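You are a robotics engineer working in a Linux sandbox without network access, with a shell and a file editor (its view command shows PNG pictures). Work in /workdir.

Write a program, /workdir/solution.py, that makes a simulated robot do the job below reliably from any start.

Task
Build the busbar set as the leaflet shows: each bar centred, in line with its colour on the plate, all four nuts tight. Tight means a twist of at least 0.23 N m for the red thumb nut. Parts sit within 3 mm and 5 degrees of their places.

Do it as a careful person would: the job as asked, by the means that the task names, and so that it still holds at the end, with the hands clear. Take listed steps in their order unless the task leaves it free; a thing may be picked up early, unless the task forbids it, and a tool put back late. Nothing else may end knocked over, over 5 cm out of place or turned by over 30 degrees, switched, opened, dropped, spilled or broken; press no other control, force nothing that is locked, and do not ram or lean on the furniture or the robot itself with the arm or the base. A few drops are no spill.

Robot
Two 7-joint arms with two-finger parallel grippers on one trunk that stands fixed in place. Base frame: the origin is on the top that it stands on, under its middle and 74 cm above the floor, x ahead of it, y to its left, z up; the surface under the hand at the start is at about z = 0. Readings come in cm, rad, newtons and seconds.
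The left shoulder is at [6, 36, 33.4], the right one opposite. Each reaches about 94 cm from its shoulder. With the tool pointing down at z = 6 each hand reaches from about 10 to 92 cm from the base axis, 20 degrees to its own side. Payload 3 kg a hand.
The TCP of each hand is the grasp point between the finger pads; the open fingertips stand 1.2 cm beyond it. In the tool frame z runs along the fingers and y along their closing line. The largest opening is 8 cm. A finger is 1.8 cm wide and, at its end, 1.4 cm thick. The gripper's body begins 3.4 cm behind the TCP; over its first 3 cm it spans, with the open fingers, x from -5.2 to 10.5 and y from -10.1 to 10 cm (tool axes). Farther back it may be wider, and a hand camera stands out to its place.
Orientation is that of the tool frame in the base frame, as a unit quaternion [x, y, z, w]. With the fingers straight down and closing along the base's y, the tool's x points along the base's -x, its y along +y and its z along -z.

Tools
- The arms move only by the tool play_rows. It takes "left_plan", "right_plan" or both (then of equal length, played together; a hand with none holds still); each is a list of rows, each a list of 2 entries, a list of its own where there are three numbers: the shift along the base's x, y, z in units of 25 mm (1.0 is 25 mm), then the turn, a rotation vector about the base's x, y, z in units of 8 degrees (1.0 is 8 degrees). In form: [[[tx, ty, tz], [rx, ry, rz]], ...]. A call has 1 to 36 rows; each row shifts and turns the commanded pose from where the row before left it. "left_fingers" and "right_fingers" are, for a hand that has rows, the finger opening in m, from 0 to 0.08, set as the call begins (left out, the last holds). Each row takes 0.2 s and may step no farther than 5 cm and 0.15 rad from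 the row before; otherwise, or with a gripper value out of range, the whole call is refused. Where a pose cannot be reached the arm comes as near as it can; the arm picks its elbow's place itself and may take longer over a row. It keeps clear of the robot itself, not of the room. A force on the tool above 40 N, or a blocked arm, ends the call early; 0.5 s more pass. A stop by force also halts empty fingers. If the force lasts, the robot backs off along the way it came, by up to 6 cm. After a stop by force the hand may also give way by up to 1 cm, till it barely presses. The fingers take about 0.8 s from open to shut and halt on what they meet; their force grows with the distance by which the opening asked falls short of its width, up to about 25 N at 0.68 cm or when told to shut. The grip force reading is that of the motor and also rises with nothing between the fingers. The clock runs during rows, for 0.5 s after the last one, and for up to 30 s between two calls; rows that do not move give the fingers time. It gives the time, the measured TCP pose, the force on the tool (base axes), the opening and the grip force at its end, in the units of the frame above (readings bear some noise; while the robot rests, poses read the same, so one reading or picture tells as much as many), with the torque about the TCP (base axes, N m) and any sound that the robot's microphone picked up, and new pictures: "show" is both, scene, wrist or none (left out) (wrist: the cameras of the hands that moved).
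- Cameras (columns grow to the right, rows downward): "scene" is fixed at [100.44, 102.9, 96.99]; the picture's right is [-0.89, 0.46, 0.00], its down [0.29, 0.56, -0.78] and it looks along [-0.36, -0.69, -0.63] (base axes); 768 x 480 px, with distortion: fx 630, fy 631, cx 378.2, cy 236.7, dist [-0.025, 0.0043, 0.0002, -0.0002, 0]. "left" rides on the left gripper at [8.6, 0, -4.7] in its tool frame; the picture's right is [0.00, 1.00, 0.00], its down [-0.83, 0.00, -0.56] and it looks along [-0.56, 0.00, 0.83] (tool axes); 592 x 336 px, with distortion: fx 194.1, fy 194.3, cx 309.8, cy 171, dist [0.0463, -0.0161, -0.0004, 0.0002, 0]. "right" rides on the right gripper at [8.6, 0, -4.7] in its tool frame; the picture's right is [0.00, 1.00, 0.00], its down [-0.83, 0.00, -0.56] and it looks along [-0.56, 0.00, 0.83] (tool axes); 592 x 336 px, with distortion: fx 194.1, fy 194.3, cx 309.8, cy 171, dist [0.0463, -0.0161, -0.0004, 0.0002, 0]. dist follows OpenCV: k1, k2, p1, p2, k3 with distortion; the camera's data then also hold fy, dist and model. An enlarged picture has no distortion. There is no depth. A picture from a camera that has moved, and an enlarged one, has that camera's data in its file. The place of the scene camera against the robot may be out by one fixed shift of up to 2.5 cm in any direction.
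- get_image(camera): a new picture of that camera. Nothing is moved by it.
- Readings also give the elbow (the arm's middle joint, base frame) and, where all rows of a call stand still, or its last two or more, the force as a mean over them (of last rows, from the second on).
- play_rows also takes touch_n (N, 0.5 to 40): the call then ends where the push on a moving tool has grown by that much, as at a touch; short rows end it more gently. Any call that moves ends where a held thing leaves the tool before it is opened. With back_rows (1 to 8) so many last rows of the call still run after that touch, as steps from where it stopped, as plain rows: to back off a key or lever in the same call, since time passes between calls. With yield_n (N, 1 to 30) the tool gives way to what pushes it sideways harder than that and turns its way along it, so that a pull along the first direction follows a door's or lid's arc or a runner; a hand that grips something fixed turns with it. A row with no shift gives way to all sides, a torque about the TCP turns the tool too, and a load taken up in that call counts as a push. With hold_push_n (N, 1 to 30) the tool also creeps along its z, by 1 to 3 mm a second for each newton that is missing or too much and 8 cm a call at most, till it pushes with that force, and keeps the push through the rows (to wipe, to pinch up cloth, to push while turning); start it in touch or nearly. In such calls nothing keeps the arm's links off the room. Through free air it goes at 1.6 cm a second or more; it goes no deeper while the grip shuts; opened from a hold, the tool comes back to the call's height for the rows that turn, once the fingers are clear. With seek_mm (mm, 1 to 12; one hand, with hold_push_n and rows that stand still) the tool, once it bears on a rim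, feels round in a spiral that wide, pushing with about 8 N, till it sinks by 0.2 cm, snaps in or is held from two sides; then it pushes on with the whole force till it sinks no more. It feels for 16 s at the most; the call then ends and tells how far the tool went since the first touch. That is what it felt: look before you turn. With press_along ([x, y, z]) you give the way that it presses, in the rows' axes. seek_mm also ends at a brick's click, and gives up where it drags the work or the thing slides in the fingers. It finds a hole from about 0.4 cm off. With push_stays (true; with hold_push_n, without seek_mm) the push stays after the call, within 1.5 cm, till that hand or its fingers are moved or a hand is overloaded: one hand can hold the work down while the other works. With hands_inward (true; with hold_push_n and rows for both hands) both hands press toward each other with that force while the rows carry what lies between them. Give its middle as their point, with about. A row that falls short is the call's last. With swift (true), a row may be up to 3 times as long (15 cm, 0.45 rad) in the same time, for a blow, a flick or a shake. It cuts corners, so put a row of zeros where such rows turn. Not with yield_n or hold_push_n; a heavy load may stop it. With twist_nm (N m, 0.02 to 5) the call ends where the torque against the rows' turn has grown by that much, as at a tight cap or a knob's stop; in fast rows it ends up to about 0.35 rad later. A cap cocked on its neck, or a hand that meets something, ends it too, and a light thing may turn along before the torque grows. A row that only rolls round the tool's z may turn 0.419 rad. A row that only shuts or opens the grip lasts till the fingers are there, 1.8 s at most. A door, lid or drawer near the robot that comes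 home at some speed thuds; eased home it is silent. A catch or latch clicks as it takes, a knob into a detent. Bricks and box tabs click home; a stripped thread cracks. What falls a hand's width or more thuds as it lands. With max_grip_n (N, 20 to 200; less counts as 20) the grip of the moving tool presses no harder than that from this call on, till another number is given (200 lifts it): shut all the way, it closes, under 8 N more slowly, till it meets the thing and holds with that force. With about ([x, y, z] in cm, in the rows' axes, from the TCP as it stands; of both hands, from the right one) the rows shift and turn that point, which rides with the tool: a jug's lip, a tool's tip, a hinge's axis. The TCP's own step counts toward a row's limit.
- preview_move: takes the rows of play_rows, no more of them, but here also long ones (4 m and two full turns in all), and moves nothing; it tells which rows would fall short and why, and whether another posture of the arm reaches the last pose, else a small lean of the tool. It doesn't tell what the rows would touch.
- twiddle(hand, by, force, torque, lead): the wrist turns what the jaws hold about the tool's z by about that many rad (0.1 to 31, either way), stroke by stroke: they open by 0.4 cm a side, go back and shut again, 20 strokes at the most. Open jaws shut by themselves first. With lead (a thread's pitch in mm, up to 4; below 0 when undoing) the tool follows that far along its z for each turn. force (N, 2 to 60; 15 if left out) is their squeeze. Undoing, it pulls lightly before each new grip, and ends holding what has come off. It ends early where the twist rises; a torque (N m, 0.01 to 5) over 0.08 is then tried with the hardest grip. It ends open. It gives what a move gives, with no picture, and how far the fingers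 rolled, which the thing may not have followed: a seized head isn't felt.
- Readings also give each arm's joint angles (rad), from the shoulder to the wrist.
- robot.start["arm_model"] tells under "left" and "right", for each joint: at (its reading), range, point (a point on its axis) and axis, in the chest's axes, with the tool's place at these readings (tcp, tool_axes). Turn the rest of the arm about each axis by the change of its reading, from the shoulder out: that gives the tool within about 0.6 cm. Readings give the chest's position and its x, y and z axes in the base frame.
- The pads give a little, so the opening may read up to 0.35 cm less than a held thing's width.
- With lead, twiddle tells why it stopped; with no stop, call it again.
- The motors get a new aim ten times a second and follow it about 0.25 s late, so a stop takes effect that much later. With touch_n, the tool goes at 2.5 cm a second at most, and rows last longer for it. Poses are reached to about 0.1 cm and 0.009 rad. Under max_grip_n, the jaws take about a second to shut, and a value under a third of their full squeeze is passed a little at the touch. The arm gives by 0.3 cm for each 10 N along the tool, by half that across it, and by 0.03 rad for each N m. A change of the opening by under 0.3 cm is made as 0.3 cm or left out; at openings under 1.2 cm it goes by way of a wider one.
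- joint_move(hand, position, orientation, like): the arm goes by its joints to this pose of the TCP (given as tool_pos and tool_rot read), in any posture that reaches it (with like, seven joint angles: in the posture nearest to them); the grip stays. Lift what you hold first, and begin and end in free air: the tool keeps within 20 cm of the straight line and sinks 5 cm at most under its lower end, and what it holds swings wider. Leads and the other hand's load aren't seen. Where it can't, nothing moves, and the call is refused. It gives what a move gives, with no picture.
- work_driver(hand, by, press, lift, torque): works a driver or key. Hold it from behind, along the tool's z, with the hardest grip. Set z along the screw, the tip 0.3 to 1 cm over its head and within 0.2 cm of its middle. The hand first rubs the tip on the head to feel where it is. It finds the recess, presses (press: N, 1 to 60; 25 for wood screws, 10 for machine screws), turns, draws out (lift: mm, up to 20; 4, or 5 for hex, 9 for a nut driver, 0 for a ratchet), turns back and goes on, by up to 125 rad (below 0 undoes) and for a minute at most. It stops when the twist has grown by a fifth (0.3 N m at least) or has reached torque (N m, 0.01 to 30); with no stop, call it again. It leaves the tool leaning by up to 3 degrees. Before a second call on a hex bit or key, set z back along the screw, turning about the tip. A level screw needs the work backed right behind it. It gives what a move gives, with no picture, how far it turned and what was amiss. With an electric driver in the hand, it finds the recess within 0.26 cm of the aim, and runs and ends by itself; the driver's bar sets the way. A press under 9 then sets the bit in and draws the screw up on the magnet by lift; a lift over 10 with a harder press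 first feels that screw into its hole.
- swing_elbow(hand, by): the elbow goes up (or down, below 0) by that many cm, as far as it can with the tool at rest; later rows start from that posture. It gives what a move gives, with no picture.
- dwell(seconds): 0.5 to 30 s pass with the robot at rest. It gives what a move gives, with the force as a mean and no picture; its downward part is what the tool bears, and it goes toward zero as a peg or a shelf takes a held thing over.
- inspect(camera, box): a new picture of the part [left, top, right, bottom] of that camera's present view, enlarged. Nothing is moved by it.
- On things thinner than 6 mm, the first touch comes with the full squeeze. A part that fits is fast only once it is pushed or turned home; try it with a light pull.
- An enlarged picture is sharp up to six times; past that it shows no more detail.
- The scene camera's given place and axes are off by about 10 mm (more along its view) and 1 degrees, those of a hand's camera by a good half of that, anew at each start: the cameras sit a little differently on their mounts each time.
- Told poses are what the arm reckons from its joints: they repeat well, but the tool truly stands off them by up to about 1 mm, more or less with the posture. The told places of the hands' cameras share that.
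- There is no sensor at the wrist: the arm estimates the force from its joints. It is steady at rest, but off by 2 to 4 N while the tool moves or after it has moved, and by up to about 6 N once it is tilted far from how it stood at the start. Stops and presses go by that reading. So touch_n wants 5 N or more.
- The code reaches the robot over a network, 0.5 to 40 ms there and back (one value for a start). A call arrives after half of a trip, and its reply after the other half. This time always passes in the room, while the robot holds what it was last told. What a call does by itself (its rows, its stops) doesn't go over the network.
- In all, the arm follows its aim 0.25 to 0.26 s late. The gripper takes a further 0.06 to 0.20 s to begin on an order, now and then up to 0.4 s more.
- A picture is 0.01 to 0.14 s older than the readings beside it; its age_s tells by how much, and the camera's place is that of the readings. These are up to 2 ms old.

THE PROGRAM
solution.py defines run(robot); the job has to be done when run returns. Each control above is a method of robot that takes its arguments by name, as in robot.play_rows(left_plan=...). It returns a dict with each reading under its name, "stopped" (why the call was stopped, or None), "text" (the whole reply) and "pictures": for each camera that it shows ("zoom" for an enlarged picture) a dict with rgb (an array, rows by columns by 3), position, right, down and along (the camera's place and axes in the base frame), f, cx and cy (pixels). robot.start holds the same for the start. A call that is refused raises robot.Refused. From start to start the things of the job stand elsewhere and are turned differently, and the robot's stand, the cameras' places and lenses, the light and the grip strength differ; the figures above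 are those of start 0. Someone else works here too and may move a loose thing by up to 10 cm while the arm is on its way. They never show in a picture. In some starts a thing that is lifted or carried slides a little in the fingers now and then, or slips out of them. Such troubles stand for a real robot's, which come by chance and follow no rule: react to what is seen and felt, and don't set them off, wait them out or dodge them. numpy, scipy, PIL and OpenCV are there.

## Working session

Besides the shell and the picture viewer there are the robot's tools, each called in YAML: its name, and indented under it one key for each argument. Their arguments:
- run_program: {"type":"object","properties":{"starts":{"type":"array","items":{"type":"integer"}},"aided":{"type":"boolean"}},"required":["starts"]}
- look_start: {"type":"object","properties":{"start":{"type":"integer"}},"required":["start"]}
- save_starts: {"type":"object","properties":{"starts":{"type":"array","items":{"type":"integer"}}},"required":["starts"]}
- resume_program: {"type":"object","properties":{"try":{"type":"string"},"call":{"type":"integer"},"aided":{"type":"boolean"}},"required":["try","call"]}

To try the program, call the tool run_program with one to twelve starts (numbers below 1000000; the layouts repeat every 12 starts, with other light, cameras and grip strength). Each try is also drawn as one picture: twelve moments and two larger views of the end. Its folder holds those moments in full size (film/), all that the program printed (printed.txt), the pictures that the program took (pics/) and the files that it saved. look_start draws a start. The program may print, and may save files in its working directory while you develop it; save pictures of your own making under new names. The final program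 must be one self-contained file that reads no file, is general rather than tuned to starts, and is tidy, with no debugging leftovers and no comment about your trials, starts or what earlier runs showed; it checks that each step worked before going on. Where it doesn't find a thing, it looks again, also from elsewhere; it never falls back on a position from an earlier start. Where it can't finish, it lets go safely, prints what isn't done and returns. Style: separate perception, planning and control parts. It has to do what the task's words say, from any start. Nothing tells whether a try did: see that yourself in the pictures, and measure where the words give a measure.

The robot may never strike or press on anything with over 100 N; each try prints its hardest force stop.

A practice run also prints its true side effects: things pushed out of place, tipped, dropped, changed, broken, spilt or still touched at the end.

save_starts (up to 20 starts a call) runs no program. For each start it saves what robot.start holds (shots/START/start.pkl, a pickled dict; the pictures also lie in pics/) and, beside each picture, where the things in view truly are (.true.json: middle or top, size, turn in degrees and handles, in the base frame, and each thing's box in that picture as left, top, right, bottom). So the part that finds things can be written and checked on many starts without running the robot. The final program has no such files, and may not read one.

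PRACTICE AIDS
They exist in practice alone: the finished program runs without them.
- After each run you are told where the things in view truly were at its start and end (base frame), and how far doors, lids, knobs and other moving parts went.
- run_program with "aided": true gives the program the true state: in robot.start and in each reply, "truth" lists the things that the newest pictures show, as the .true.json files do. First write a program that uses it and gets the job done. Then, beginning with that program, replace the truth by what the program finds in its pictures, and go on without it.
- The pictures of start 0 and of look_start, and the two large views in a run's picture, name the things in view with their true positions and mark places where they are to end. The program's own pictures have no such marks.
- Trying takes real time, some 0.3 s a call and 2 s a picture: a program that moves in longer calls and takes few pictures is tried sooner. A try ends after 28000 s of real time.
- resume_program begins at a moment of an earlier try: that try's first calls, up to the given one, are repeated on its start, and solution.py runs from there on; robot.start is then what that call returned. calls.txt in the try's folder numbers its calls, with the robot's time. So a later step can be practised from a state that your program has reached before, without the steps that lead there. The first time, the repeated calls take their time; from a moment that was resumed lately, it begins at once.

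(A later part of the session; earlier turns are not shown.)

```bash
cd /workdir && cat src/a_geometry.py src/d_planning.py
```

```text
"""Builds the busbar set of the leaflet on its jig.

Parts of this file: geometry (poses and part models), perception (edge models fitted to the hand
cameras' pictures), control (arm moves), planning (seats and grasps) and the job itself.
Lengths are in cm and angles in degrees, but for twists (6-vectors), whose turn is in rad.
"""
import itertools
from collections import namedtuple

import cv2
import numpy as np
from scipy.optimize import least_squares
from scipy.spatial.transform import Rotation

# ======================================================================================
# Geometry
# ======================================================================================

X, Y, Z = np.eye(3)


def pose(xyz=(0, 0, 0), yaw=0.0, pitch=0.0, roll=0.0):
    """A 4 x 4 pose."""
    return frame(xyz, Rotation.from_euler("ZYX", [yaw, pitch, roll], degrees=True).as_matrix())


def frame(xyz, axes):
    result = np.eye(4)
    result[:3, :3], result[:3, 3] = axes, xyz
    return result


def inverse(p):
    return frame(-p[:3, :3].T @ p[:3, 3], p[:3, :3].T)


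def twist(v):
    return frame(v[:3], Rotation.from_rotvec(v[3:]).as_matrix())


def untwist(p):
    return np.r_[p[:3, 3], Rotation.from_matrix(p[:3, :3]).as_rotvec()]


def spread(xyz, degrees):
    """Six uncertainties or ranges, as a twist."""
    return np.r_[xyz, np.radians(degrees)].astype(float)


def carry(p, points):
    return np.asarray(points, float) @ p[:3, :3].T + p[:3, 3]


def raised(p, dz):
    return pose((0, 0, dz)) @ p


def gap(a, b):
    """Distance and angle between two poses."""
    d = untwist(inverse(a) @ b)
    return np.linalg.norm(d[:3]), np.degrees(np.linalg.norm(d[3:]))


def heading(p):
    return np.degrees(np.arctan2(p[1, 0], p[0, 0]))


def wrap(angle, period=360.0):
    return (angle + period / 2) % period - period / 2


def unit(v):
    return v / np.maximum(np.linalg.norm(v, axis=-1, keepdims=True), 1e-9)


Box = namedtuple("Box", "pose half")


def box_between(low, high):
    low, high = np.minimum(low, high), np.maximum(low, high)
    return Box(pose((low + high) / 2), (high - low) / 2)


def placed_boxes(boxes, p, margin=0.0):
    return [Box(p @ b.pose, b.half + margin) for b in boxes]


def hidden(points, eye, boxes):
    """Which points have one of the boxes between them and the eye."""
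    result = np.zeros(len(points), bool)
    for box in boxes:
        into = inverse(box.pose)
        start = carry(into, points)
        ray = carry(into, eye) - start
        ray[np.abs(ray) < 1e-9] = 1e-9
        a, b = (-box.half - start) / ray, (box.half - start) / ray
        enter, leave = np.minimum(a, b).max(1), np.maximum(a, b).min(1)
        result |= (enter < leave) & (leave > 0) & (enter < 1)
    return result


def separation(a, b):
    """How far apart two boxes are at least; below zero they overlap."""
    axes_a, axes_b = a.pose[:3, :3].T, b.pose[:3, :3].T
    crossed = np.cross(axes_a[:, None], axes_b[None]).reshape(-1, 3)
    axes = np.vstack([axes_a, axes_b, unit(crossed[np.linalg.norm(crossed, axis=1) > 0.05])])
    apart = np.abs(axes @ (a.pose[:3, 3] - b.pose[:3, 3]))
    return (apart - np.abs(axes @ axes_a.T) @ a.half - np.abs(axes @ axes_b.T) @ b.half).max()


def clearance(boxes, obstacles):
    near = [(a, b) for a in boxes for b in obstacles
            if np.linalg.norm(a.pose[:3, 3] - b.pose[:3, 3])
            < np.linalg.norm(a.half) + np.linalg.norm(b.half) + 3]
    return min([separation(a, b) for a, b in near] + [3.0])


class Shape:
    """A part's model: points along its edges, and boxes for what is opaque (solids), what is
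    coloured (paint) and what a hand can run into (bulk).

    The frame has its origin in the middle of the underside, x along the length and z up.
    """

    def __init__(self, name, size):
        self.name, self.size = name, np.array(size, float)
        self.edges = np.zeros((0, 13))      # point, direction, two face normals, weight
        self.posts, self.solids, self.paint = [], [], []
        self.bulk = [Box(pose(size[2] / 2 * Z), self.size / 2)]

    def line(self, a, b, face, other_face=None, weight=1.0, spacing=0.4):
        a, b = np.array(a, float), np.array(b, float)
        count = max(3, round(np.linalg.norm(b - a) / spacing))
        along = (np.arange(count)[:, None] + 0.75) / (count + 0.5)
        rest = np.r_[unit(b - a), unit(face), unit(face if other_face is None else other_face), weight]
        self.edges = np.vstack([self.edges, np.c_[a + along * (b - a), np.tile(rest, (count, 1))]])

    def ring(self, centre, radius, normal=Z, weight=1.0, count=16):
        first = np.cross(normal, X) if abs(normal[0]) < 0.5 else np.cross(normal, Y)
        angle = np.arange(count)[:, None] * 2 * np.pi / count
        out = np.cos(angle) * first + np.sin(angle) * np.cross(normal, first)
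        rest = np.tile(np.r_[normal, normal, weight], (count, 1))
        self.edges = np.vstack([self.edges, np.c_[centre + radius * out, np.cross(normal, out), rest]])

    def rectangle(self, centre, half_x, half_y, weight=1.0, spacing=0.4):
        """The outline of a flat mark that faces up."""
        for side in (-1, 1):
            self.line(centre + side * half_y * Y - half_x * X, centre + side * half_y * Y + half_x * X,
                      Z, None, weight, spacing)
            self.line(centre + side * half_x * X - half_y * Y, centre + side * half_x * X + half_y * Y,
                      Z, None, weight, spacing)

    def block(self, low, high, weights=(1, 1, 1), spacing=0.4):
        """A solid box with its twelve edges; the weights are for the edges along x, y and z."""
        box = box_between(low, high)
        self.solids.append(box)
        for axis, weight in enumerate(weights):
            along, first, second = np.roll(np.eye(3), -axis, axis=0)
            for a, b in itertools.product((-first, first), (-second, second)) if weight else ():
                middle = box.pose[:3, 3] + (a + b) * box.half
                self.line(middle - along * box.half, middle + along * box.half, a, b, weight, spacing)
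        return box

    def colour(self, name, low, high):
        self.paint.append((name, box_between(low, high)))

    def rolled(self, angle):
        """A roll about the long axis through the part's middle."""
        middle = pose(self.size[2] / 2 * Z)
        return middle @ pose(roll=angle) @ inverse(middle)

    def outline(self, eye):
        """Points, directions and weights of the edges that an eye (in this frame) can see."""
        sight = unit(eye - self.edges[:, :3])
        facing = np.maximum((sight * self.edges[:, 6:9]).sum(1), (sight * self.edges[:, 9:12]).sum(1))
        rows = [self.edges[facing > 0.12][:, [0, 1, 2, 3, 4, 5, 12]]]
        for x, y, radius, low, high in self.posts:
            to_eye = eye[:2] - (x, y)
            distance = np.linalg.norm(to_eye)
            if distance < 1.5 * radius:
                continue
            heights = np.linspace(low, high, max(3, round((high - low) / 0.35)))
            for side in (-1, 1):
                angle = np.arctan2(to_eye[1], to_eye[0]) + side * np.arccos(radius / distance)
                foot = (x + radius * np.cos(angle), y + radius * np.sin(angle), 0)
                rows.append(np.c_[foot + heights[:, None] * Z, np.tile([0, 0, 1, 1], (len(heights), 1))])
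        rows = np.vstack(rows)
        rows = rows[~hidden(rows[:, :3], eye, placed_boxes(self.solids, np.eye(4), -0.04))]
        return rows[:, :3], rows[:, 3:6], rows[:, 6]

    def swatches(self, eye):
        """Colour names and points on the coloured faces that an eye (in this frame) can see."""
        names, points = [], []
        for name, box in self.paint:
            centre = box.pose[:3, 3]
            for axis in range(3):
                face = centre + np.eye(3)[axis] * box.half * np.sign(eye[axis] - centre[axis])
                if box.half[axis - 1] * box.half[axis - 2] == 0 or \
                        unit(eye - face)[axis] * np.sign(eye[axis] - centre[axis]) < 0.3:
                    continue
                counts = np.where(np.arange(3) == axis, 1, np.clip(np.round(box.half * 1.6), 1, 12))
                steps = [(np.arange(n) + 0.5) / n * 2 - 1 for n in counts]
                grid = face + np.array(list(itertools.product(*steps))) * box.half
                points.append(grid)
                names += [name] * len(grid)
        return np.array(names), np.vstack(points) if points else np.zeros((0, 3))


# The set's measures. Heights on the jig count from the top of its plate.
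PLATE_HEIGHT = 1.3
PITCH = 3.4
LANES = (np.arange(4) - 1.5) * PITCH
STUD_X, STUD_Y, STUD_TOP = 7.5, 8.5, 6.65
STUDS = [(a * STUD_X, b * STUD_Y) for b in (-1, 1) for a in (-1, 1)]
PATCH_Y = -14.0
BAR_COLOURS = ("red", "yellow", "blue", "black")
BAR_SEAT, BARRIER_SEAT, CLAMP_SEAT, SHROUD_SEAT, NUT_SEAT = 1.8, 0.5, 3.0, 5.0, 5.4
THREAD_TOP, THREAD_PITCH, RIBS = 6.1, 0.125, 12
RACK_SEAT = 0.8


def jig_shape():
    jig = Shape("jig", (22.6, 33.0, 0))
    jig.rectangle(np.zeros(3), 9.6, 14.9, spacing=0.7)
    jig.rectangle(-0.7 * Z, 11.3, 16.5, weight=0.3, spacing=1.4)
    jig.solids.append(box_between((-9.6, -14.9, -1.3), (9.6, 14.9, 0)))
    for x in LANES:
        for y, half_x, half_y in ((PATCH_Y, 1.2, 0.9), (13.95, 0.8, 0.95)):
            jig.rectangle(np.array([x, y, 0]), half_x, half_y)
            jig.colour("mark", (x - half_x, y - half_y, 0), (x + half_x, y + half_y, 0))
    for y in (-5, 5):
        jig.block((-4.5, y - 0.6, 0), (4.5, y + 0.6, 1.4), (0.6, 0.6, 0), spacing=0.6)
        jig.colour("black", (-4.5, y - 0.6, 1.4), (4.5, y + 0.6, 1.4))
    for x, y in STUDS:
        jig.posts += [(x, y, 0.385, 0.4, 5.0), (x, y, 0.396, 5.4, 6.4)]
        jig.ring(np.array([x, y, STUD_TOP]), 0.3, weight=0.5, count=10)
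        jig.solids.append(box_between((x - 0.3, y - 0.3, 0), (x + 0.3, y + 0.3, STUD_TOP)))
    jig.bulk = jig.solids + [box_between((-11.3, -16.5, -1.3), (11.3, 16.5, -0.7))]
    return jig


def beam_shape(name, height, colour, slots_up):
    """A support or a clamp: a beam with a hole at each end and four slots across it."""
    beam = Shape(name, (17.6, 2.8, height))
    beam.block((-8.8, -1.4, 0), (8.8, 1.4, height), (1, 2, 1))
    beam.colour(colour, (-8.8, -1.4, 0), (8.8, 1.4, height))
    up, mouth = (Z, height) if slots_up else (-Z, 0.0)
    for side in (-1, 1):
        beam.ring(np.array([side * STUD_X, 0, height]), 0.455, weight=2)
        beam.ring(np.array([side * STUD_X, 0, 0]), 0.455, -Z, weight=2)
        for x in LANES:
            lip = np.array([x + side * 0.29, 0, mouth]) - 0.1 * up
            beam.line(lip - 1.4 * Y, lip + 1.4 * Y, up - side * X, -side * X, weight=0.5)
            for wall in (-1, 1):
                lip = np.array([x + side * 0.29, wall * 1.4, mouth])
                beam.line(lip - 0.1 * up, lip - 0.8 * up, wall * Y, weight=0.5)
    return beam


def bar_shape(colour):
    bar = Shape(colour + " bar", (26.0, 0.5, 2.0))
    bar.block((-13, -0.255, 0), (13, 0.255, 2.0), (1, 2, 1))
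    for name, start, end in ((colour, -6.75, 6.75), ("copper", -13, -6.75), ("copper", 6.75, 13)):
        bar.colour(name, (start, -0.255, 0), (end, 0.255, 2.0))
    for x, side in itertools.product((-6.75, 6.75), (-1, 1)):
        bar.line((x, -0.2, 1 + side), (x, 0.2, 1 + side), side * Z, weight=5)
        bar.line((x, side * 0.255, 0), (x, side * 0.255, 2), side * Y, weight=2)
    return bar


def barrier_shape():
    barrier = Shape("barrier", (13.2, 0.3, 4.5))
    barrier.block((-6.6, -0.155, 0), (6.6, 0.155, 4.5), (1, 3, 1), spacing=0.3)
    barrier.colour("green", (-6.6, -0.155, 0), (6.6, 0.155, 4.5))
    return barrier


def shroud_shape():
    shroud = Shape("shroud", (20.4, 17.6, 2.4))
    shroud.rectangle(0.38 * Z, 10.2, 8.8, weight=0.2, spacing=1.0)
    shroud.solids.append(box_between((-3, -0.8, 0.4), (3, 0.8, 2.2)))
    shroud.bulk = shroud.solids + [box_between((-10.2, -8.8, 0), (10.2, 8.8, 0.4))]
    shroud.colour("yellow", (-2.8, -0.6, 2.4), (2.8, 0.6, 2.4))
    for side in (-1, 1):
        shroud.rectangle(np.array([0, side * 7.2, 0.43]), 4.5, 1.0)
        shroud.colour("yellow", (-4.5, side * 6.2, 0.43), (4.5, side * 8.2, 0.43))
        shroud.line((-2.7, side * 0.8, 2.2), (2.7, side * 0.8, 2.2), Z + side * Y, weight=0.7)
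        shroud.line((side * 3, -0.6, 2.2), (side * 3, 0.6, 2.2), Z + side * X, weight=0.7)
        for end in (-1, 1):
            shroud.ring(np.array([end * STUD_Y, side * STUD_X, 0.38]), 0.5, weight=0.2, count=12)
    return shroud


def nut_shape():
    nut = Shape("nut", (2.9, 2.9, 1.6))
    for face, normal in ((1.6, Z), (0.0, -Z)):
        nut.ring(face * Z + 0.04 * normal, 0.43, normal, count=24)
        nut.ring(face * Z + 0.04 * normal, 0.56, normal, count=24)
        nut.ring(face * Z, 1.4, normal, weight=0.4, count=36)
    nut.solids.append(box_between((-1.0, -1.0, 0), (1.0, 1.0, 1.6)))
    for out, across in ((X, Y), (-X, Y), (Y, X), (-Y, X)):
        nut.colour("red", 0.65 * out - 0.6 * across, 1.3 * out + 0.6 * across + 1.6 * Z)
    return nut


def leaflet_shape():
    """The leaflet's board, which leans back towards +y, with its ruled lines."""
    leaflet = Shape("leaflet", (41.6, 0, 0))
    board = pose(roll=60.5)
    lines = [((-20.8, y), (20.8, y)) for y in (0.7, 10.15, 18.8, 27.3)]
    lines += [((x, 0.7), (x, 27.3)) for x in (-20.8, 0, 20.8)]
    lines += [((x, 1.7), (x, 8.65)) for x in (5.05, 15.05)] + [((5.05, y), (15.05, y)) for y in (1.7, 8.65)]
    for a, b in lines:
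        leaflet.line(carry(board, (*a, 0)), carry(board, (*b, 0)), board[:3, 2], spacing=1.0,
                     weight=3 if 5 < a[0] < 16 else 1)
    leaflet.solids = leaflet.bulk = [Box(board @ pose((0, 16, -3)), np.array([20.8, 16, 3]))]
    return leaflet


def rack_shape():
    """The rack in which the bars and barriers stand; they run along its x."""
    rack = Shape("rack", (13.0, 30.0, 1.6))
    rack.block((-6.5, -15, 0), (6.5, 15, RACK_SEAT))
    for x in (-5, 5):
        rack.block((x - 0.8, -15, 0), (x + 0.8, 15, 1.6))
    rack.bulk = rack.solids
    return rack


def column_shape():
    """The foot of an arm, with the room that the robot keeps round it."""
    column = Shape("column", (24.0, 24.0, 45.0))
    column.bulk = [Box(pose(22.5 * Z, yaw), np.array([12.0, 5.0, 22.5])) for yaw in (0, 45, 90, 135)]
    return column


JIG, LEAFLET, RACK, COLUMN = jig_shape(), leaflet_shape(), rack_shape(), column_shape()
SUPPORT = beam_shape("support", 2.6, "brown", True)
CLAMP = beam_shape("clamp", 2.0, "grey", False)
BARS = {colour: bar_shape(colour) for colour in BAR_COLOURS}
BARRIER, SHROUD, NUT = barrier_shape(), shroud_shape(), nut_shape()


def finger_boxes(opening):
    """The two fingers in the tool's frame: the tip of each, and its thicker root."""
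    inner = opening / 2
    return [box_between((-half_x, side * (inner + near), top), (half_x, side * (inner + far), end))
            for side in (-1, 1)
            for half_x, near, far, top, end in ((0.95, 0.0, 1.45, -0.7, 1.2), (1.1, 0.3, 2.7, -5.0, -0.7))]


def hand_boxes(opening):
    """The fingers, the rail that they run on, and the wrist with its camera."""
    return finger_boxes(opening) + [box_between((-2.8, -10.3, -12), (2.8, 10.3, -3.5)),
                                    box_between((-5.3, -2.4, -12), (11.0, 2.4, -4.2))]


# ======================================================================================
# Planning
# ======================================================================================

# A place on the jig: the part's pose there, and the height at which its underside can first catch.
Seat = namedtuple("Seat", "name shape pose entry")
Part = namedtuple("Part", "shape pose merit")
# How an upright part is held: places of the TCP along it (best first), its height, the width between
# the pads, and how much wider the fingers may go in its seat.
Grip = namedtuple("Grip", "places height width spare")
Grasp = namedtuple("Grasp", "arm part hold opening room")     # hold: the tool's pose in the part's frame

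GRIPS = {
    SUPPORT: Grip((0, -3.4, 3.4, -5.5, 5.5), 2.75, 2.8, 0.7),
    BARRIER: Grip((0, -3, 3, -4.5, 4.5), 4.65, 0.3, 1.0),
    CLAMP: Grip((-1.7, 1.7, -5.4, 5.4), 2.2, 2.8, 0.8),
    SHROUD: Grip((0,), 1.9, 1.6, 1.2),
    NUT: Grip((0,), 1.55, 2.9, 0.9),
    **{bar: Grip((0, -3, 3), 1.9, 0.5, 1.0) for bar in BARS.values()},
}
TRANSIT = 16.0          # the height at which an empty hand crosses the table
CARRY = 10.0            # the height of a carried part's underside, clear of all that stands on the jig
SNUG, TIGHT, AMPLE = 0.2, 0.23, 0.55        # torques on a nut, N m
STROKE = 105.0          # how far the hand turns a nut in one grip: a nut that follows ends half a rib off
SWEEP = 14.5            # how far the hand or a carried part stands out from the TCP
PARKS = {"left": downward((45, 48, 30), -45), "right": downward((45, -48, 30), 45)}
COLUMNS = [Part(COLUMN, pose((SHOULDER_X, side * SHOULDER_Y, 0)), 1) for side in (-1, 1)]

# Poses from which a hand overlooks the table: a first round, and a second one from other sides.
LOOKOUTS = [
    {"left": [downward((60, 10, 21), 0, 22), downward((44, 31, 21), 0, 22)],
     "right": [downward((60, -14, 21), 0, 22), downward((54, -38, 21), 0, 22), downward((38, -46, 21), 0, 22)]},
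    {"left": [downward((60, 12, 21), -90, 22), downward((42, 32, 21), -90, 22), downward((50, 5, 24), -150, 15)],
     "right": [downward((60, -10, 21), 90, 22), downward((56, -36, 21), 90, 22), downward((40, -42, 21), 90, 22)]},
]


def plan_seats(colours):
    """The seats in the leaflet's order; the nuts go crosswise."""
    sides = (("right", -STUD_Y), ("left", STUD_Y))
    return ([Seat(f"{side} support", SUPPORT, pose((0, y, 0)), STUD_TOP) for side, y in sides]
            + [Seat(f"{colour} bar", BARS[colour], pose((x, 0, BAR_SEAT), 90), SUPPORT.size[2])
               for colour, x in zip(colours, LANES)]
            + [Seat(f"barrier {k + 1}", BARRIER, pose(((k - 1) * PITCH, 0, BARRIER_SEAT), 90), SUPPORT.size[2])
               for k in range(3)]
            + [Seat(f"{side} clamp", CLAMP, pose((0, y, CLAMP_SEAT)), STUD_TOP) for side, y in sides]
            + [Seat("shroud", SHROUD, pose((0, 0, SHROUD_SEAT), 90), STUD_TOP)]
            + [Seat(f"nut {k + 1}", NUT, pose((*STUDS[stud], THREAD_TOP)), STUD_TOP)
               for k, stud in enumerate((3, 0, 1, 2))])


def stock_rest(shape):
    """How a part lies before it is used: upright, on the table or in the rack."""
    return pose(RACK_SEAT * Z) if shape.size[1] < 1 else np.eye(4)


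def plan_rack(parts):
    """The rack, from the row of bars and barriers that stand in it."""
    thin = [part for part in parts if part.shape.size[1] < 1]
    rows = [[p.pose for p in thin if abs((inverse(first.pose) @ p.pose)[0, 3]) < 3
             and abs(wrap(heading(p.pose) - heading(first.pose), 180)) < 4] for first in thin]
    row = max(rows, key=len, default=[])
    across = [(inverse(row[0]) @ p)[1, 3] for p in row]
    return [Part(RACK, raised(row[0] @ pose((min(across) + max(across)) / 2 * Y), -RACK_SEAT), 1)] if row else []


def turns(shape):
    """The turns about its z that leave a part as it was."""
    return [pose(yaw=yaw) for yaw in range(0, 360, 360 // RIBS if shape is NUT else 180)]


def bulk_of(parts):
    return [box for part in parts for box in placed_boxes(part.shape.bulk, part.pose)]


def solids_of(parts):
    return [box for part in parts for box in placed_boxes(part.shape.solids, part.pose)]


def consistent(parts, fixed):
    """The parts without those that would have to lie inside a fixed thing, or inside a surer part."""
    kept = []
    for part in sorted(parts, key=lambda p: (p.merit > 0.7 and p.shape is not NUT, p.merit), reverse=True):
        if clearance(bulk_of([part]), bulk_of(fixed + kept)) > -0.12:
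            kept.append(part)
    return kept


def strain(arm, tool):
    """How awkward a tool pose is for an arm: 0 for easy ones, about 1 at its limits."""
    posture, radius = arm.posture_for(tool), arm.polar(tool)[0]
    winding = abs(arm.winding(tool, posture))
    return (ramp(winding, 95, 160) + winding / 1000 + max(0.0, (radius - 45) / 40) ** 2
            + max(0.0, (23 - radius) / 3) + 0.1 * (posture is not PLAIN))


def plan_grasps(arms, part, obstacles):
    """The ways to take a part, best first."""
    grip, ranked = GRIPS[part.shape], []
    for turn, (rank, place) in itertools.product(turns(part.shape), enumerate(grip.places)):
        turned, hold = part._replace(pose=part.pose @ turn), downward((place, 0, grip.height), 0)
        for opening in (grip.width + 1.3, grip.width + 0.9, grip.width + 0.55):
            hand = placed_boxes(hand_boxes(opening), turned.pose @ hold)
            room = min(clearance(hand[:4], obstacles), clearance(hand[4:], obstacles) - 0.4)
            if room > 0.3:
                break
        ranked += [(8 * max(0.3 - room, 0) + 0.1 * abs(place) + strain(arm, turned.pose @ hold),
                    Grasp(arm, turned, hold, opening, room)) for arm in arms]
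    return [grasp for _, grasp in sorted(ranked, key=lambda entry: entry[0])]


def plan_turn(arm, shape, goal, hold, obstacles):
    """Which way round the part best goes to its goal."""
    def cost(turn):
        tool = goal @ turn @ hold
        return strain(arm, tool) - min(clearance(placed_boxes(hand_boxes(0), tool), obstacles), 2.0)
    return min(turns(shape), key=cost)


def plan_route(start, goal, height, leaflet):
    """Poses that lead up to the height, round the front of the leaflet, and down to the goal."""
    route = [raised(p, max(0.0, height - p[2, 3])) for p in (start, goal)]
    distance, angle = gap(*route)
    if leaflet is not None and (distance > 15 or angle > 60):
        front = carry(leaflet, [(side * LEAFLET.size[0] / 2, 5.5, 0) for side in (-1, 1)])[:, 0].max() + SWEEP
        route[1:1] = [pose((front - p[0, 3]) * X) @ p for p in route if p[0, 3] < front]
    route = [start] + route + [goal]
    return [b for a, b in zip(route, route[1:]) if max(gap(a, b)) > 0.001] or [goal]


def overview(arm, tool):
    """The pose from which the hand's camera looks down on what the tool would grasp."""
    posture = arm.posture_for(tool)
    height, tilt = (TRANSIT, 14) if posture is PLAIN else (posture.height, 0)
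    return downward((*tool[:2, 3], height), heading(tool @ FLIP), tilt)


def plan_views(arm, point):
    """Poses from which the hand's camera sees a place from three sides."""
    views = [downward((np.clip(point[0] + x, 44, 70), np.clip(point[1] + arm.sign * y, -58, 58), 19), arm.sign * yaw, 20)
             for x, y, yaw in ((1, 9, 0), (1, -9, 0), (9, -6, -90))]
    return views
```

```bash
cd /workdir && cat src/e_job.py
```

```text
# ======================================================================================
# The job
# ======================================================================================

class Trouble(Exception):
    """A step did not work."""


class Job:
    """Keeps track of where things are, and fills the jig's seats one by one."""

    def __init__(self, robot):
        self.arms = [Arm(robot, "left"), Arm(robot, "right")]
        self.jigs = {}              # the jig's pose as each arm reckons it
        self.leaflet = None
        self.loose, self.built, self.seats = [], [], []
        self.held = None

    # ---- Knowing where things are ----

    def fixed(self, arm):
        jig = self.jigs[arm.side]
        return [Part(JIG, jig, 1), Part(LEAFLET, self.leaflet, 1)] \
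            + [Part(seat.shape, jig @ seat.pose, 1) for seat in self.built]

    def go(self, arm, goal, opening=None):
        """Takes an arm across the table, with the other one out of its way."""
        for other in self.arms:
            if other is not arm:
                self.park(other)
        return self.travel(arm, goal, opening)

    def park(self, arm):
        if not arm.is_at(PARKS[arm.side]) and self.travel(arm, PARKS[arm.side]):
            arm.unwind()

    def travel(self, arm, goal, opening=None):
        def follow(end):
            if arm.posture is not PLAIN:
                return arm.move(*plan_route(arm.pose, end, arm.posture.height - 0.5, None), opening=opening)
            height = CARRY + self.held.hold[2, 3] if self.held and self.held.arm is arm else TRANSIT
            return arm.move(*plan_route(arm.pose, end, height, self.leaflet), opening=opening)

        wanted = arm.posture_for(goal)
        for posture in (PLAIN, wanted):
            if arm.posture not in (posture, wanted):
                if not (follow(arm.gate(arm.posture)) and arm.change_posture(posture)):
                    return False
        return follow(goal) and arm.is_at(goal)

    def survey(self):
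        """Finds the jig, calibrates both cameras on it, and looks over the table."""
        jig = self.first_sight(self.arms[0])
        for arm in self.arms:
            views = self.calibrate(arm, jig)
            jig = self.jigs[arm.side]
            if self.leaflet is None:
                self.seats = plan_seats(lane_colours(views[0], jig))
                self.leaflet = self.sight_leaflet(arm, jig)
            self.look_over(arm, LOOKOUTS[0], list(GRIPS))
        self.rack = plan_rack(self.loose)

    def first_sight(self, arm):
        for y, yaw in ((0, 0), (-12, -20), (14, 0), (0, -60)):
            self.go(arm, downward((50, y, 26), yaw, 20))
            fit = find_jig(arm.look(), (45, y))
            if fit and merit(fit) > 0.45:
                return pose((*fit.pose[:2, 3], PLATE_HEIGHT), heading(fit.pose))
        raise Trouble("the jig was not found")

    def calibrate(self, arm, jig):
        """Looks at the jig from several sides, which tells how the camera sits on its mount."""
        sightings, views = [], []
        for y, yaw in ((-8, 0), (8, 0), (2, -90), (0, -165), (-4, -45), (0, -130), (3, 20)):
            self.go(arm, downward(jig[:3, 3] + (0, arm.sign * y, 17), arm.sign * yaw))
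            view = arm.look()
            p = search(view, JIG, jig, spread((2, 2, 1.2), (0, 0, 2)), spread([0.4] * 3, [1] * 3))
            fit = refine([view], JIG, p, spread((2, 2, 1), (2, 2, 10)), reaches=(5, 4, 3, 2, 2))
            if fit.quality > 0.65:
                sightings.append((view.told, inverse(view.camera) @ fit.pose))
                views.append(view)
            if len(views) >= 4:
                mount, where, miss = solve_mount(sightings, jig)
                if miss < 2.5:
                    for view in views:
                        view.camera = view.told @ mount
                    arm.mount, arm.balance, self.jigs[arm.side] = mount, plate_balance(views[0], where), where
                    return views
        raise Trouble(f"the {arm.side} camera's pictures of the jig do not agree")

    def sight_leaflet(self, arm, jig):
        for y, tilt in ((0, -10), (8, -20), (-8, -20)):
            self.go(arm, downward(jig[:3, 3] + (0, y, 19), -arm.sign * 165, tilt))
            fit = find_leaflet(arm.look(), jig)
            if fit.quality > 0.65:
                return fit.pose
        raise Trouble("the leaflet was not found")

    def note(self, arm, view, shape, middle, radius):
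        """Adds the parts of this shape that a picture shows to the loose ones, and returns them."""
        fixed = self.fixed(arm)
        fits = locate(view, shape, stock_rest(shape), middle, radius, bulk_of(fixed), 3 if radius < 20 else 7)
        parts = consistent([Part(shape, fit.pose, merit(fit)) for fit in fits
                            if merit(fit) > (0.3 if shape is NUT else 0.55)], fixed)
        self.loose = consistent(self.loose + parts, fixed)
        return parts

    def look_over(self, arm, lookouts, shapes):
        for lookout in lookouts[arm.side]:
            self.go(arm, lookout, opening=8)
            view = arm.look()
            for shape in shapes:
                self.note(arm, view, shape, lookout[:2, 3], 28)

    def forget(self, part):
        self.loose = [p for p in self.loose if p.shape is not part.shape or gap(p.pose, part.pose)[0] > 1.5]

    def obstacles(self, arm, part):
        return bulk_of(self.fixed(arm) + self.rack + COLUMNS + consistent(self.loose, [part]))

    def find(self, seat):
        """The grasp of a loose part for this seat."""
        for lookouts in LOOKOUTS + [None]:
            for arm in sorted(self.arms, key=lambda a: a.is_at(PARKS[a.side])):
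                grasps = [plan_grasps(self.arms, part, self.obstacles(arm, part))[0]
                          for part in self.loose if part.shape is seat.shape]
                if grasps:
                    goal = self.jigs[arm.side] @ seat.pose
                    return max(grasps, key=lambda g: min(g.room, 0.3) + min(g.part.merit, 0.75)
                               - 0.02 * abs(g.hold[0, 3]) - 0.015 * gap(g.part.pose, goal)[0] * (seat.shape is NUT))
                if lookouts:
                    self.look_over(arm, lookouts, [seat.shape])
        raise Trouble(f"no {seat.shape.name} was found")

    # ---- Taking a part ----

    def approach(self, grasp):
        """Brings the open fingers over the part, following it if it has been moved."""
        for _ in range(4):
            arm, part = grasp.arm, grasp.part
            self.go(arm, overview(arm, part.pose @ grasp.hold), opening=8)
            self.forget(part)
            seen = self.note(arm, arm.look(), part.shape, part.pose[:2, 3], 13)
            if not seen:
                break
            part = min(seen, key=lambda p: gap(p.pose, grasp.part.pose)[0])
            grasp = plan_grasps([arm], part, self.obstacles(arm, part))[0]
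            tool = grasp.part.pose @ grasp.hold
            hover = raised(tool, max(2.0, 7.2 - tool[2, 3]))
            if not self.go(arm, hover, opening=grasp.opening):
                raise Trouble(f"the hand did not get over the {part.shape.name}")
            view = arm.look(corners(part.shape, part.pose, 1.5))
            fit = fit_lying(view, part.shape, grasp.part.pose, 0.8, solids_of(consistent(self.loose, [part])))
            if fit.quality > 0.65 and fit.colour > 0.25 and gap(fit.pose, grasp.part.pose)[0] < 0.6:
                return grasp._replace(part=part._replace(pose=fit.pose))
        raise Trouble(f"the {grasp.part.shape.name} is not where it was seen")

    def take(self, grasp):
        arm, shape, tool = grasp.arm, grasp.part.shape, grasp.part.pose @ grasp.hold
        arm.move(raised(tool, arm.pose[2, 3] - tool[2, 3]))
        arm.lower(tool[2, 3], step=0.5)
        if arm.pose[2, 3] > tool[2, 3] + 0.2:
            arm.rise(3)
            raise Trouble(f"the fingers met something on their way to the {shape.name}")
        self.forget(grasp.part)
        arm.set_fingers(0)
        if abs(arm.opening - GRIPS[shape].width) > 0.4 or arm.opening < EMPTY:
            arm.set_fingers(grasp.opening)
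            raise Trouble(f"the fingers missed the {shape.name}")
        offset = (inverse(grasp.part.pose) @ arm.pose)[:3, 3] * (1, 0, 1)
        self.held = grasp._replace(hold=frame(offset, grasp.hold[:3, :3]))

    def check_grip(self):
        if self.held.arm.opening < EMPTY:
            raise Trouble(f"the {self.held.part.shape.name} has slipped out of the fingers")

    def look_at_held(self, points=None):
        """Measures how the part sits in the fingers; returns the picture and the part's pose."""
        arm, shape = self.held.arm, self.held.part.shape
        self.check_grip()
        view = arm.look(points)
        fit = fit_held(view, shape, arm.pose, self.held.hold)
        if fit.quality < 0.5:
            raise Trouble(f"the {shape.name} does not sit in the fingers as it should")
        self.held = self.held._replace(hold=inverse(fit.pose) @ arm.pose)
        return view, fit.pose

    # ---- Putting it in its seat ----

    def sight_jig(self, arm, view, part, doubt):
        blockers = placed_boxes(solids_of(self.fixed(arm)[2:] + [part]), np.eye(4), 0.08)
        return refine([view], JIG, self.jigs[arm.side], spread((1, 1, 0.4), (1, 1, 3)) * doubt, blockers).pose

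    def align(self, place, height):
        """Holds the part exactly over a place on the jig; returns that place as the camera saw it."""
        arm, shape = self.held.arm, self.held.part.shape
        ends = np.array([(-1, 0, 0), (1, 0, 0)]) * (0 if shape is NUT else STUD_Y)
        for _ in range(2):
            view, p = self.look_at_held()
            goal = self.sight_jig(arm, view, Part(shape, p, 1), 0.01 if shape is NUT else 0.05) @ place
            if np.abs(carry(inverse(goal) @ p, ends) - ends)[:, :2].max() < 0.06:
                break
            arm.move(raised(goal, height) @ self.held.hold)
        return goal

    def insert(self, seat):
        arm, jig = self.held.arm, self.jigs[self.held.arm.side]
        place = seat.pose @ plan_turn(arm, seat.shape, jig @ seat.pose, self.held.hold,
                                      placed_boxes(LEAFLET.bulk, self.leaflet))
        height = seat.entry + 0.6 - seat.pose[2, 3]
        self.check_grip()
        self.go(arm, raised(jig @ place, CARRY - (jig @ place)[2, 3]) @ self.held.hold)
        self.look_at_held()
        for _ in range(3):
            arm.feel(raised(jig @ place, height) @ self.held.hold)
            goal = self.align(place, height)
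            level = (goal @ self.held.hold)[2, 3]
            arm.lower(level - (0.3 if seat.shape is NUT else 0.1))
            for _ in range(2):
                if arm.pose[2, 3] > level + 0.25 and arm.opening > EMPTY:
                    arm.seek(0.4 if seat.shape is NUT else 0.2)
            self.check_grip()
            if arm.pose[2, 3] < level + 0.25:
                return
            arm.rise(level + height + 0.3 - arm.pose[2, 3], step=1.0)
        raise Trouble(f"the {seat.shape.name} does not go into its seat")

    def release(self):
        arm, grip = self.held.arm, GRIPS[self.held.part.shape]
        arm.set_fingers(grip.width + grip.spare)
        self.held = None
        arm.rise(3, step=1.0)

    def measure(self, arm, seat):
        """Where a picture from above shows the part against its seat; None if it is not near there."""
        self.go(arm, overview(arm, arm.pose), opening=8)
        view = arm.look()
        jig = self.sight_jig(arm, view, Part(seat.shape, self.jigs[arm.side] @ seat.pose, 1), 0.1)
        fit = fit_lying(view, seat.shape, jig @ seat.pose, 0.8,
                        placed_boxes(solids_of(self.fixed(arm)[2:]), np.eye(4), -0.05))
        return inverse(jig @ seat.pose) @ fit.pose if fit.quality > 0.55 else None

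    def nudge(self, arm, seat, along):
        """Slides a bar or a barrier along its slots to the middle."""
        grip, goal = GRIPS[seat.shape], self.jigs[arm.side] @ seat.pose
        hold = downward(grip.height * Z, 0)
        part = Part(seat.shape, goal @ pose(along * X) @ plan_turn(arm, seat.shape, goal, hold, []), 1)
        self.go(arm, raised(part.pose @ hold, 2.5), opening=grip.width + grip.spare)
        self.take(Grasp(arm, part, hold, grip.width + grip.spare, 0))
        arm.move(pose(0.15 * Z - along * goal[:3, 0]) @ arm.pose)
        self.release()

    def confirm(self, arm, seat):
        for last in (False, False, True):
            offset = self.measure(arm, seat)
            if offset is None or np.linalg.norm(offset[1:3, 3]) > 0.3 or gap(offset, np.eye(4))[1] > 3:
                break
            if seat.entry < STUD_TOP and abs(offset[0, 3]) > 0.14 and not last:
                self.nudge(arm, seat, offset[0, 3])
            elif abs(offset[0, 3]) < 0.25:
                print(f"{seat.name}: {10 * np.linalg.norm(offset[:3, 3]):.1f} mm from its place")
                return
        raise Trouble(f"the {seat.name} is not in its place")

    # ---- The nuts ----

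    def sight_nut(self, arm, seat):
        """The nut between the open fingers: its height over the plate, and the angle of its ribs."""
        jig = self.jigs[arm.side]
        p = raised(jig @ seat.pose, arm.pose[2, 3] - GRIPS[NUT].height - (jig @ seat.pose)[2, 3])
        view = arm.look(corners(NUT, p, 1.5))
        p = search(view, NUT, p, spread((0.1, 0.1, 0.9), (0, 0, 0)), spread([0.1] * 3, [1] * 3))
        fit = refine([view], NUT, p, spread((0.04, 0.04, 1), (1, 1, 0.01)), prior=jig @ seat.pose)
        if fit.quality < 0.5:
            raise Trouble(f"{seat.name} is not on its stud")
        return (inverse(jig) @ fit.pose)[2, 3], rib_angle(view, fit.pose)

    def run_down(self, seat):
        """Screws the held nut down to just above the shroud: one that bears alone would tilt its clamp."""
        arm, self.held = self.held.arm, None
        start = self.sight_nut(arm, seat)[0]
        left = (THREAD_TOP - NUT_SEAT - 0.1) / THREAD_PITCH * 360
        for _ in range(6):
            left -= arm.screw(left)
            if left < 60:
                break
        print("run down", start, self.sight_nut(arm, seat)[0], left)
        arm.rise(3)
        if arm.is_wound():
            self.park(arm)

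    def tighten(self, seat, limit):
        """Turns a nut stroke by stroke, up to the limit or till it is tight and stands against the
        fingers. Returns the torque that it bore last, and whether it has turned."""
        arm = self.arms[int(seat.pose[1, 3] < 0)]
        goal, hold = self.jigs[arm.side] @ pose((*seat.pose[:2, 3], NUT_SEAT)), downward(GRIPS[NUT].height * Z, 0)
        tool = goal @ plan_turn(arm, NUT, goal, hold, []) @ pose(yaw=-STROKE / 2) @ hold
        self.go(arm, raised(tool, 2), opening=4.5)
        arm.lower(tool[2, 3], step=0.5)
        angle, idle, turned = self.sight_nut(arm, seat)[1], [], []
        for _ in range(10):
            idle += [arm.roll(-STROKE / 7) for _ in range(7)]
            arm.set_fingers(0)
            torques, bore = [0.0, 0.0], 0.0
            while len(torques) < 16 and bore < limit:
                torques.append(arm.roll(STROKE / 14) - np.mean(idle))
                bore = np.mean(sorted(torques)[-3:])
            grip = arm.reply[arm.side + "_finger_force"]
            arm.set_fingers(4.5)
            arm.move(tool)
            before, angle = angle, self.sight_nut(arm, seat)[1]
            turned.append(abs(wrap(before - angle - 3, 360 / RIBS)) > 6)
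            print("   ", seat.name, np.round(torques[2:], 2), round(np.mean(idle), 2), round(bore, 2), grip, round((before - angle + 3) % 30 - 3, 1), np.round(idle[-7:], 2))
            if bore > limit or (bore > TIGHT and not turned[-1]):
                break
        arm.rise(3)
        return bore, any(turned)

    def tighten_all(self):
        """Snugs the nuts crosswise, then goes round till none of them turns any more."""
        nuts = [seat for seat in self.built if seat.shape is NUT]
        for seat in nuts:
            self.tighten(seat, SNUG)
        for _ in range(5):
            torques, turned = zip(*[self.tighten(seat, AMPLE) for seat in nuts])
            if not any(turned):
                break
        return torques

    def fill(self, seat):
        for _ in range(5):
            try:
                grasp = self.approach(self.find(seat))
                self.take(grasp)
                grasp.arm.rise(2.5, step=0.8)
                self.insert(seat)
                if seat.shape is NUT:
                    self.run_down(seat)
                else:
                    self.release()
                    self.confirm(grasp.arm, seat)
                self.built.append(seat)
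                return
            except Trouble as trouble:
                print(trouble)
                if self.held and self.held.arm.opening < EMPTY:
                    arm, self.held = self.held.arm, None
                    self.go(arm, overview(arm, arm.pose), opening=8)
                    if not self.note(arm, arm.look(), seat.shape, arm.pose[:2, 3], 20):
                        raise Trouble("lost")
                elif self.held:
                    raise
        raise Trouble("gave up")


def run(robot):
    job = Job(robot)
    try:
        job.survey()
        for seat in job.seats:
            job.fill(seat)
        _dump(job, f"state{_N[0]}.pkl")
        print(job.tighten_all())
    except Trouble as trouble:
        print(trouble)
```

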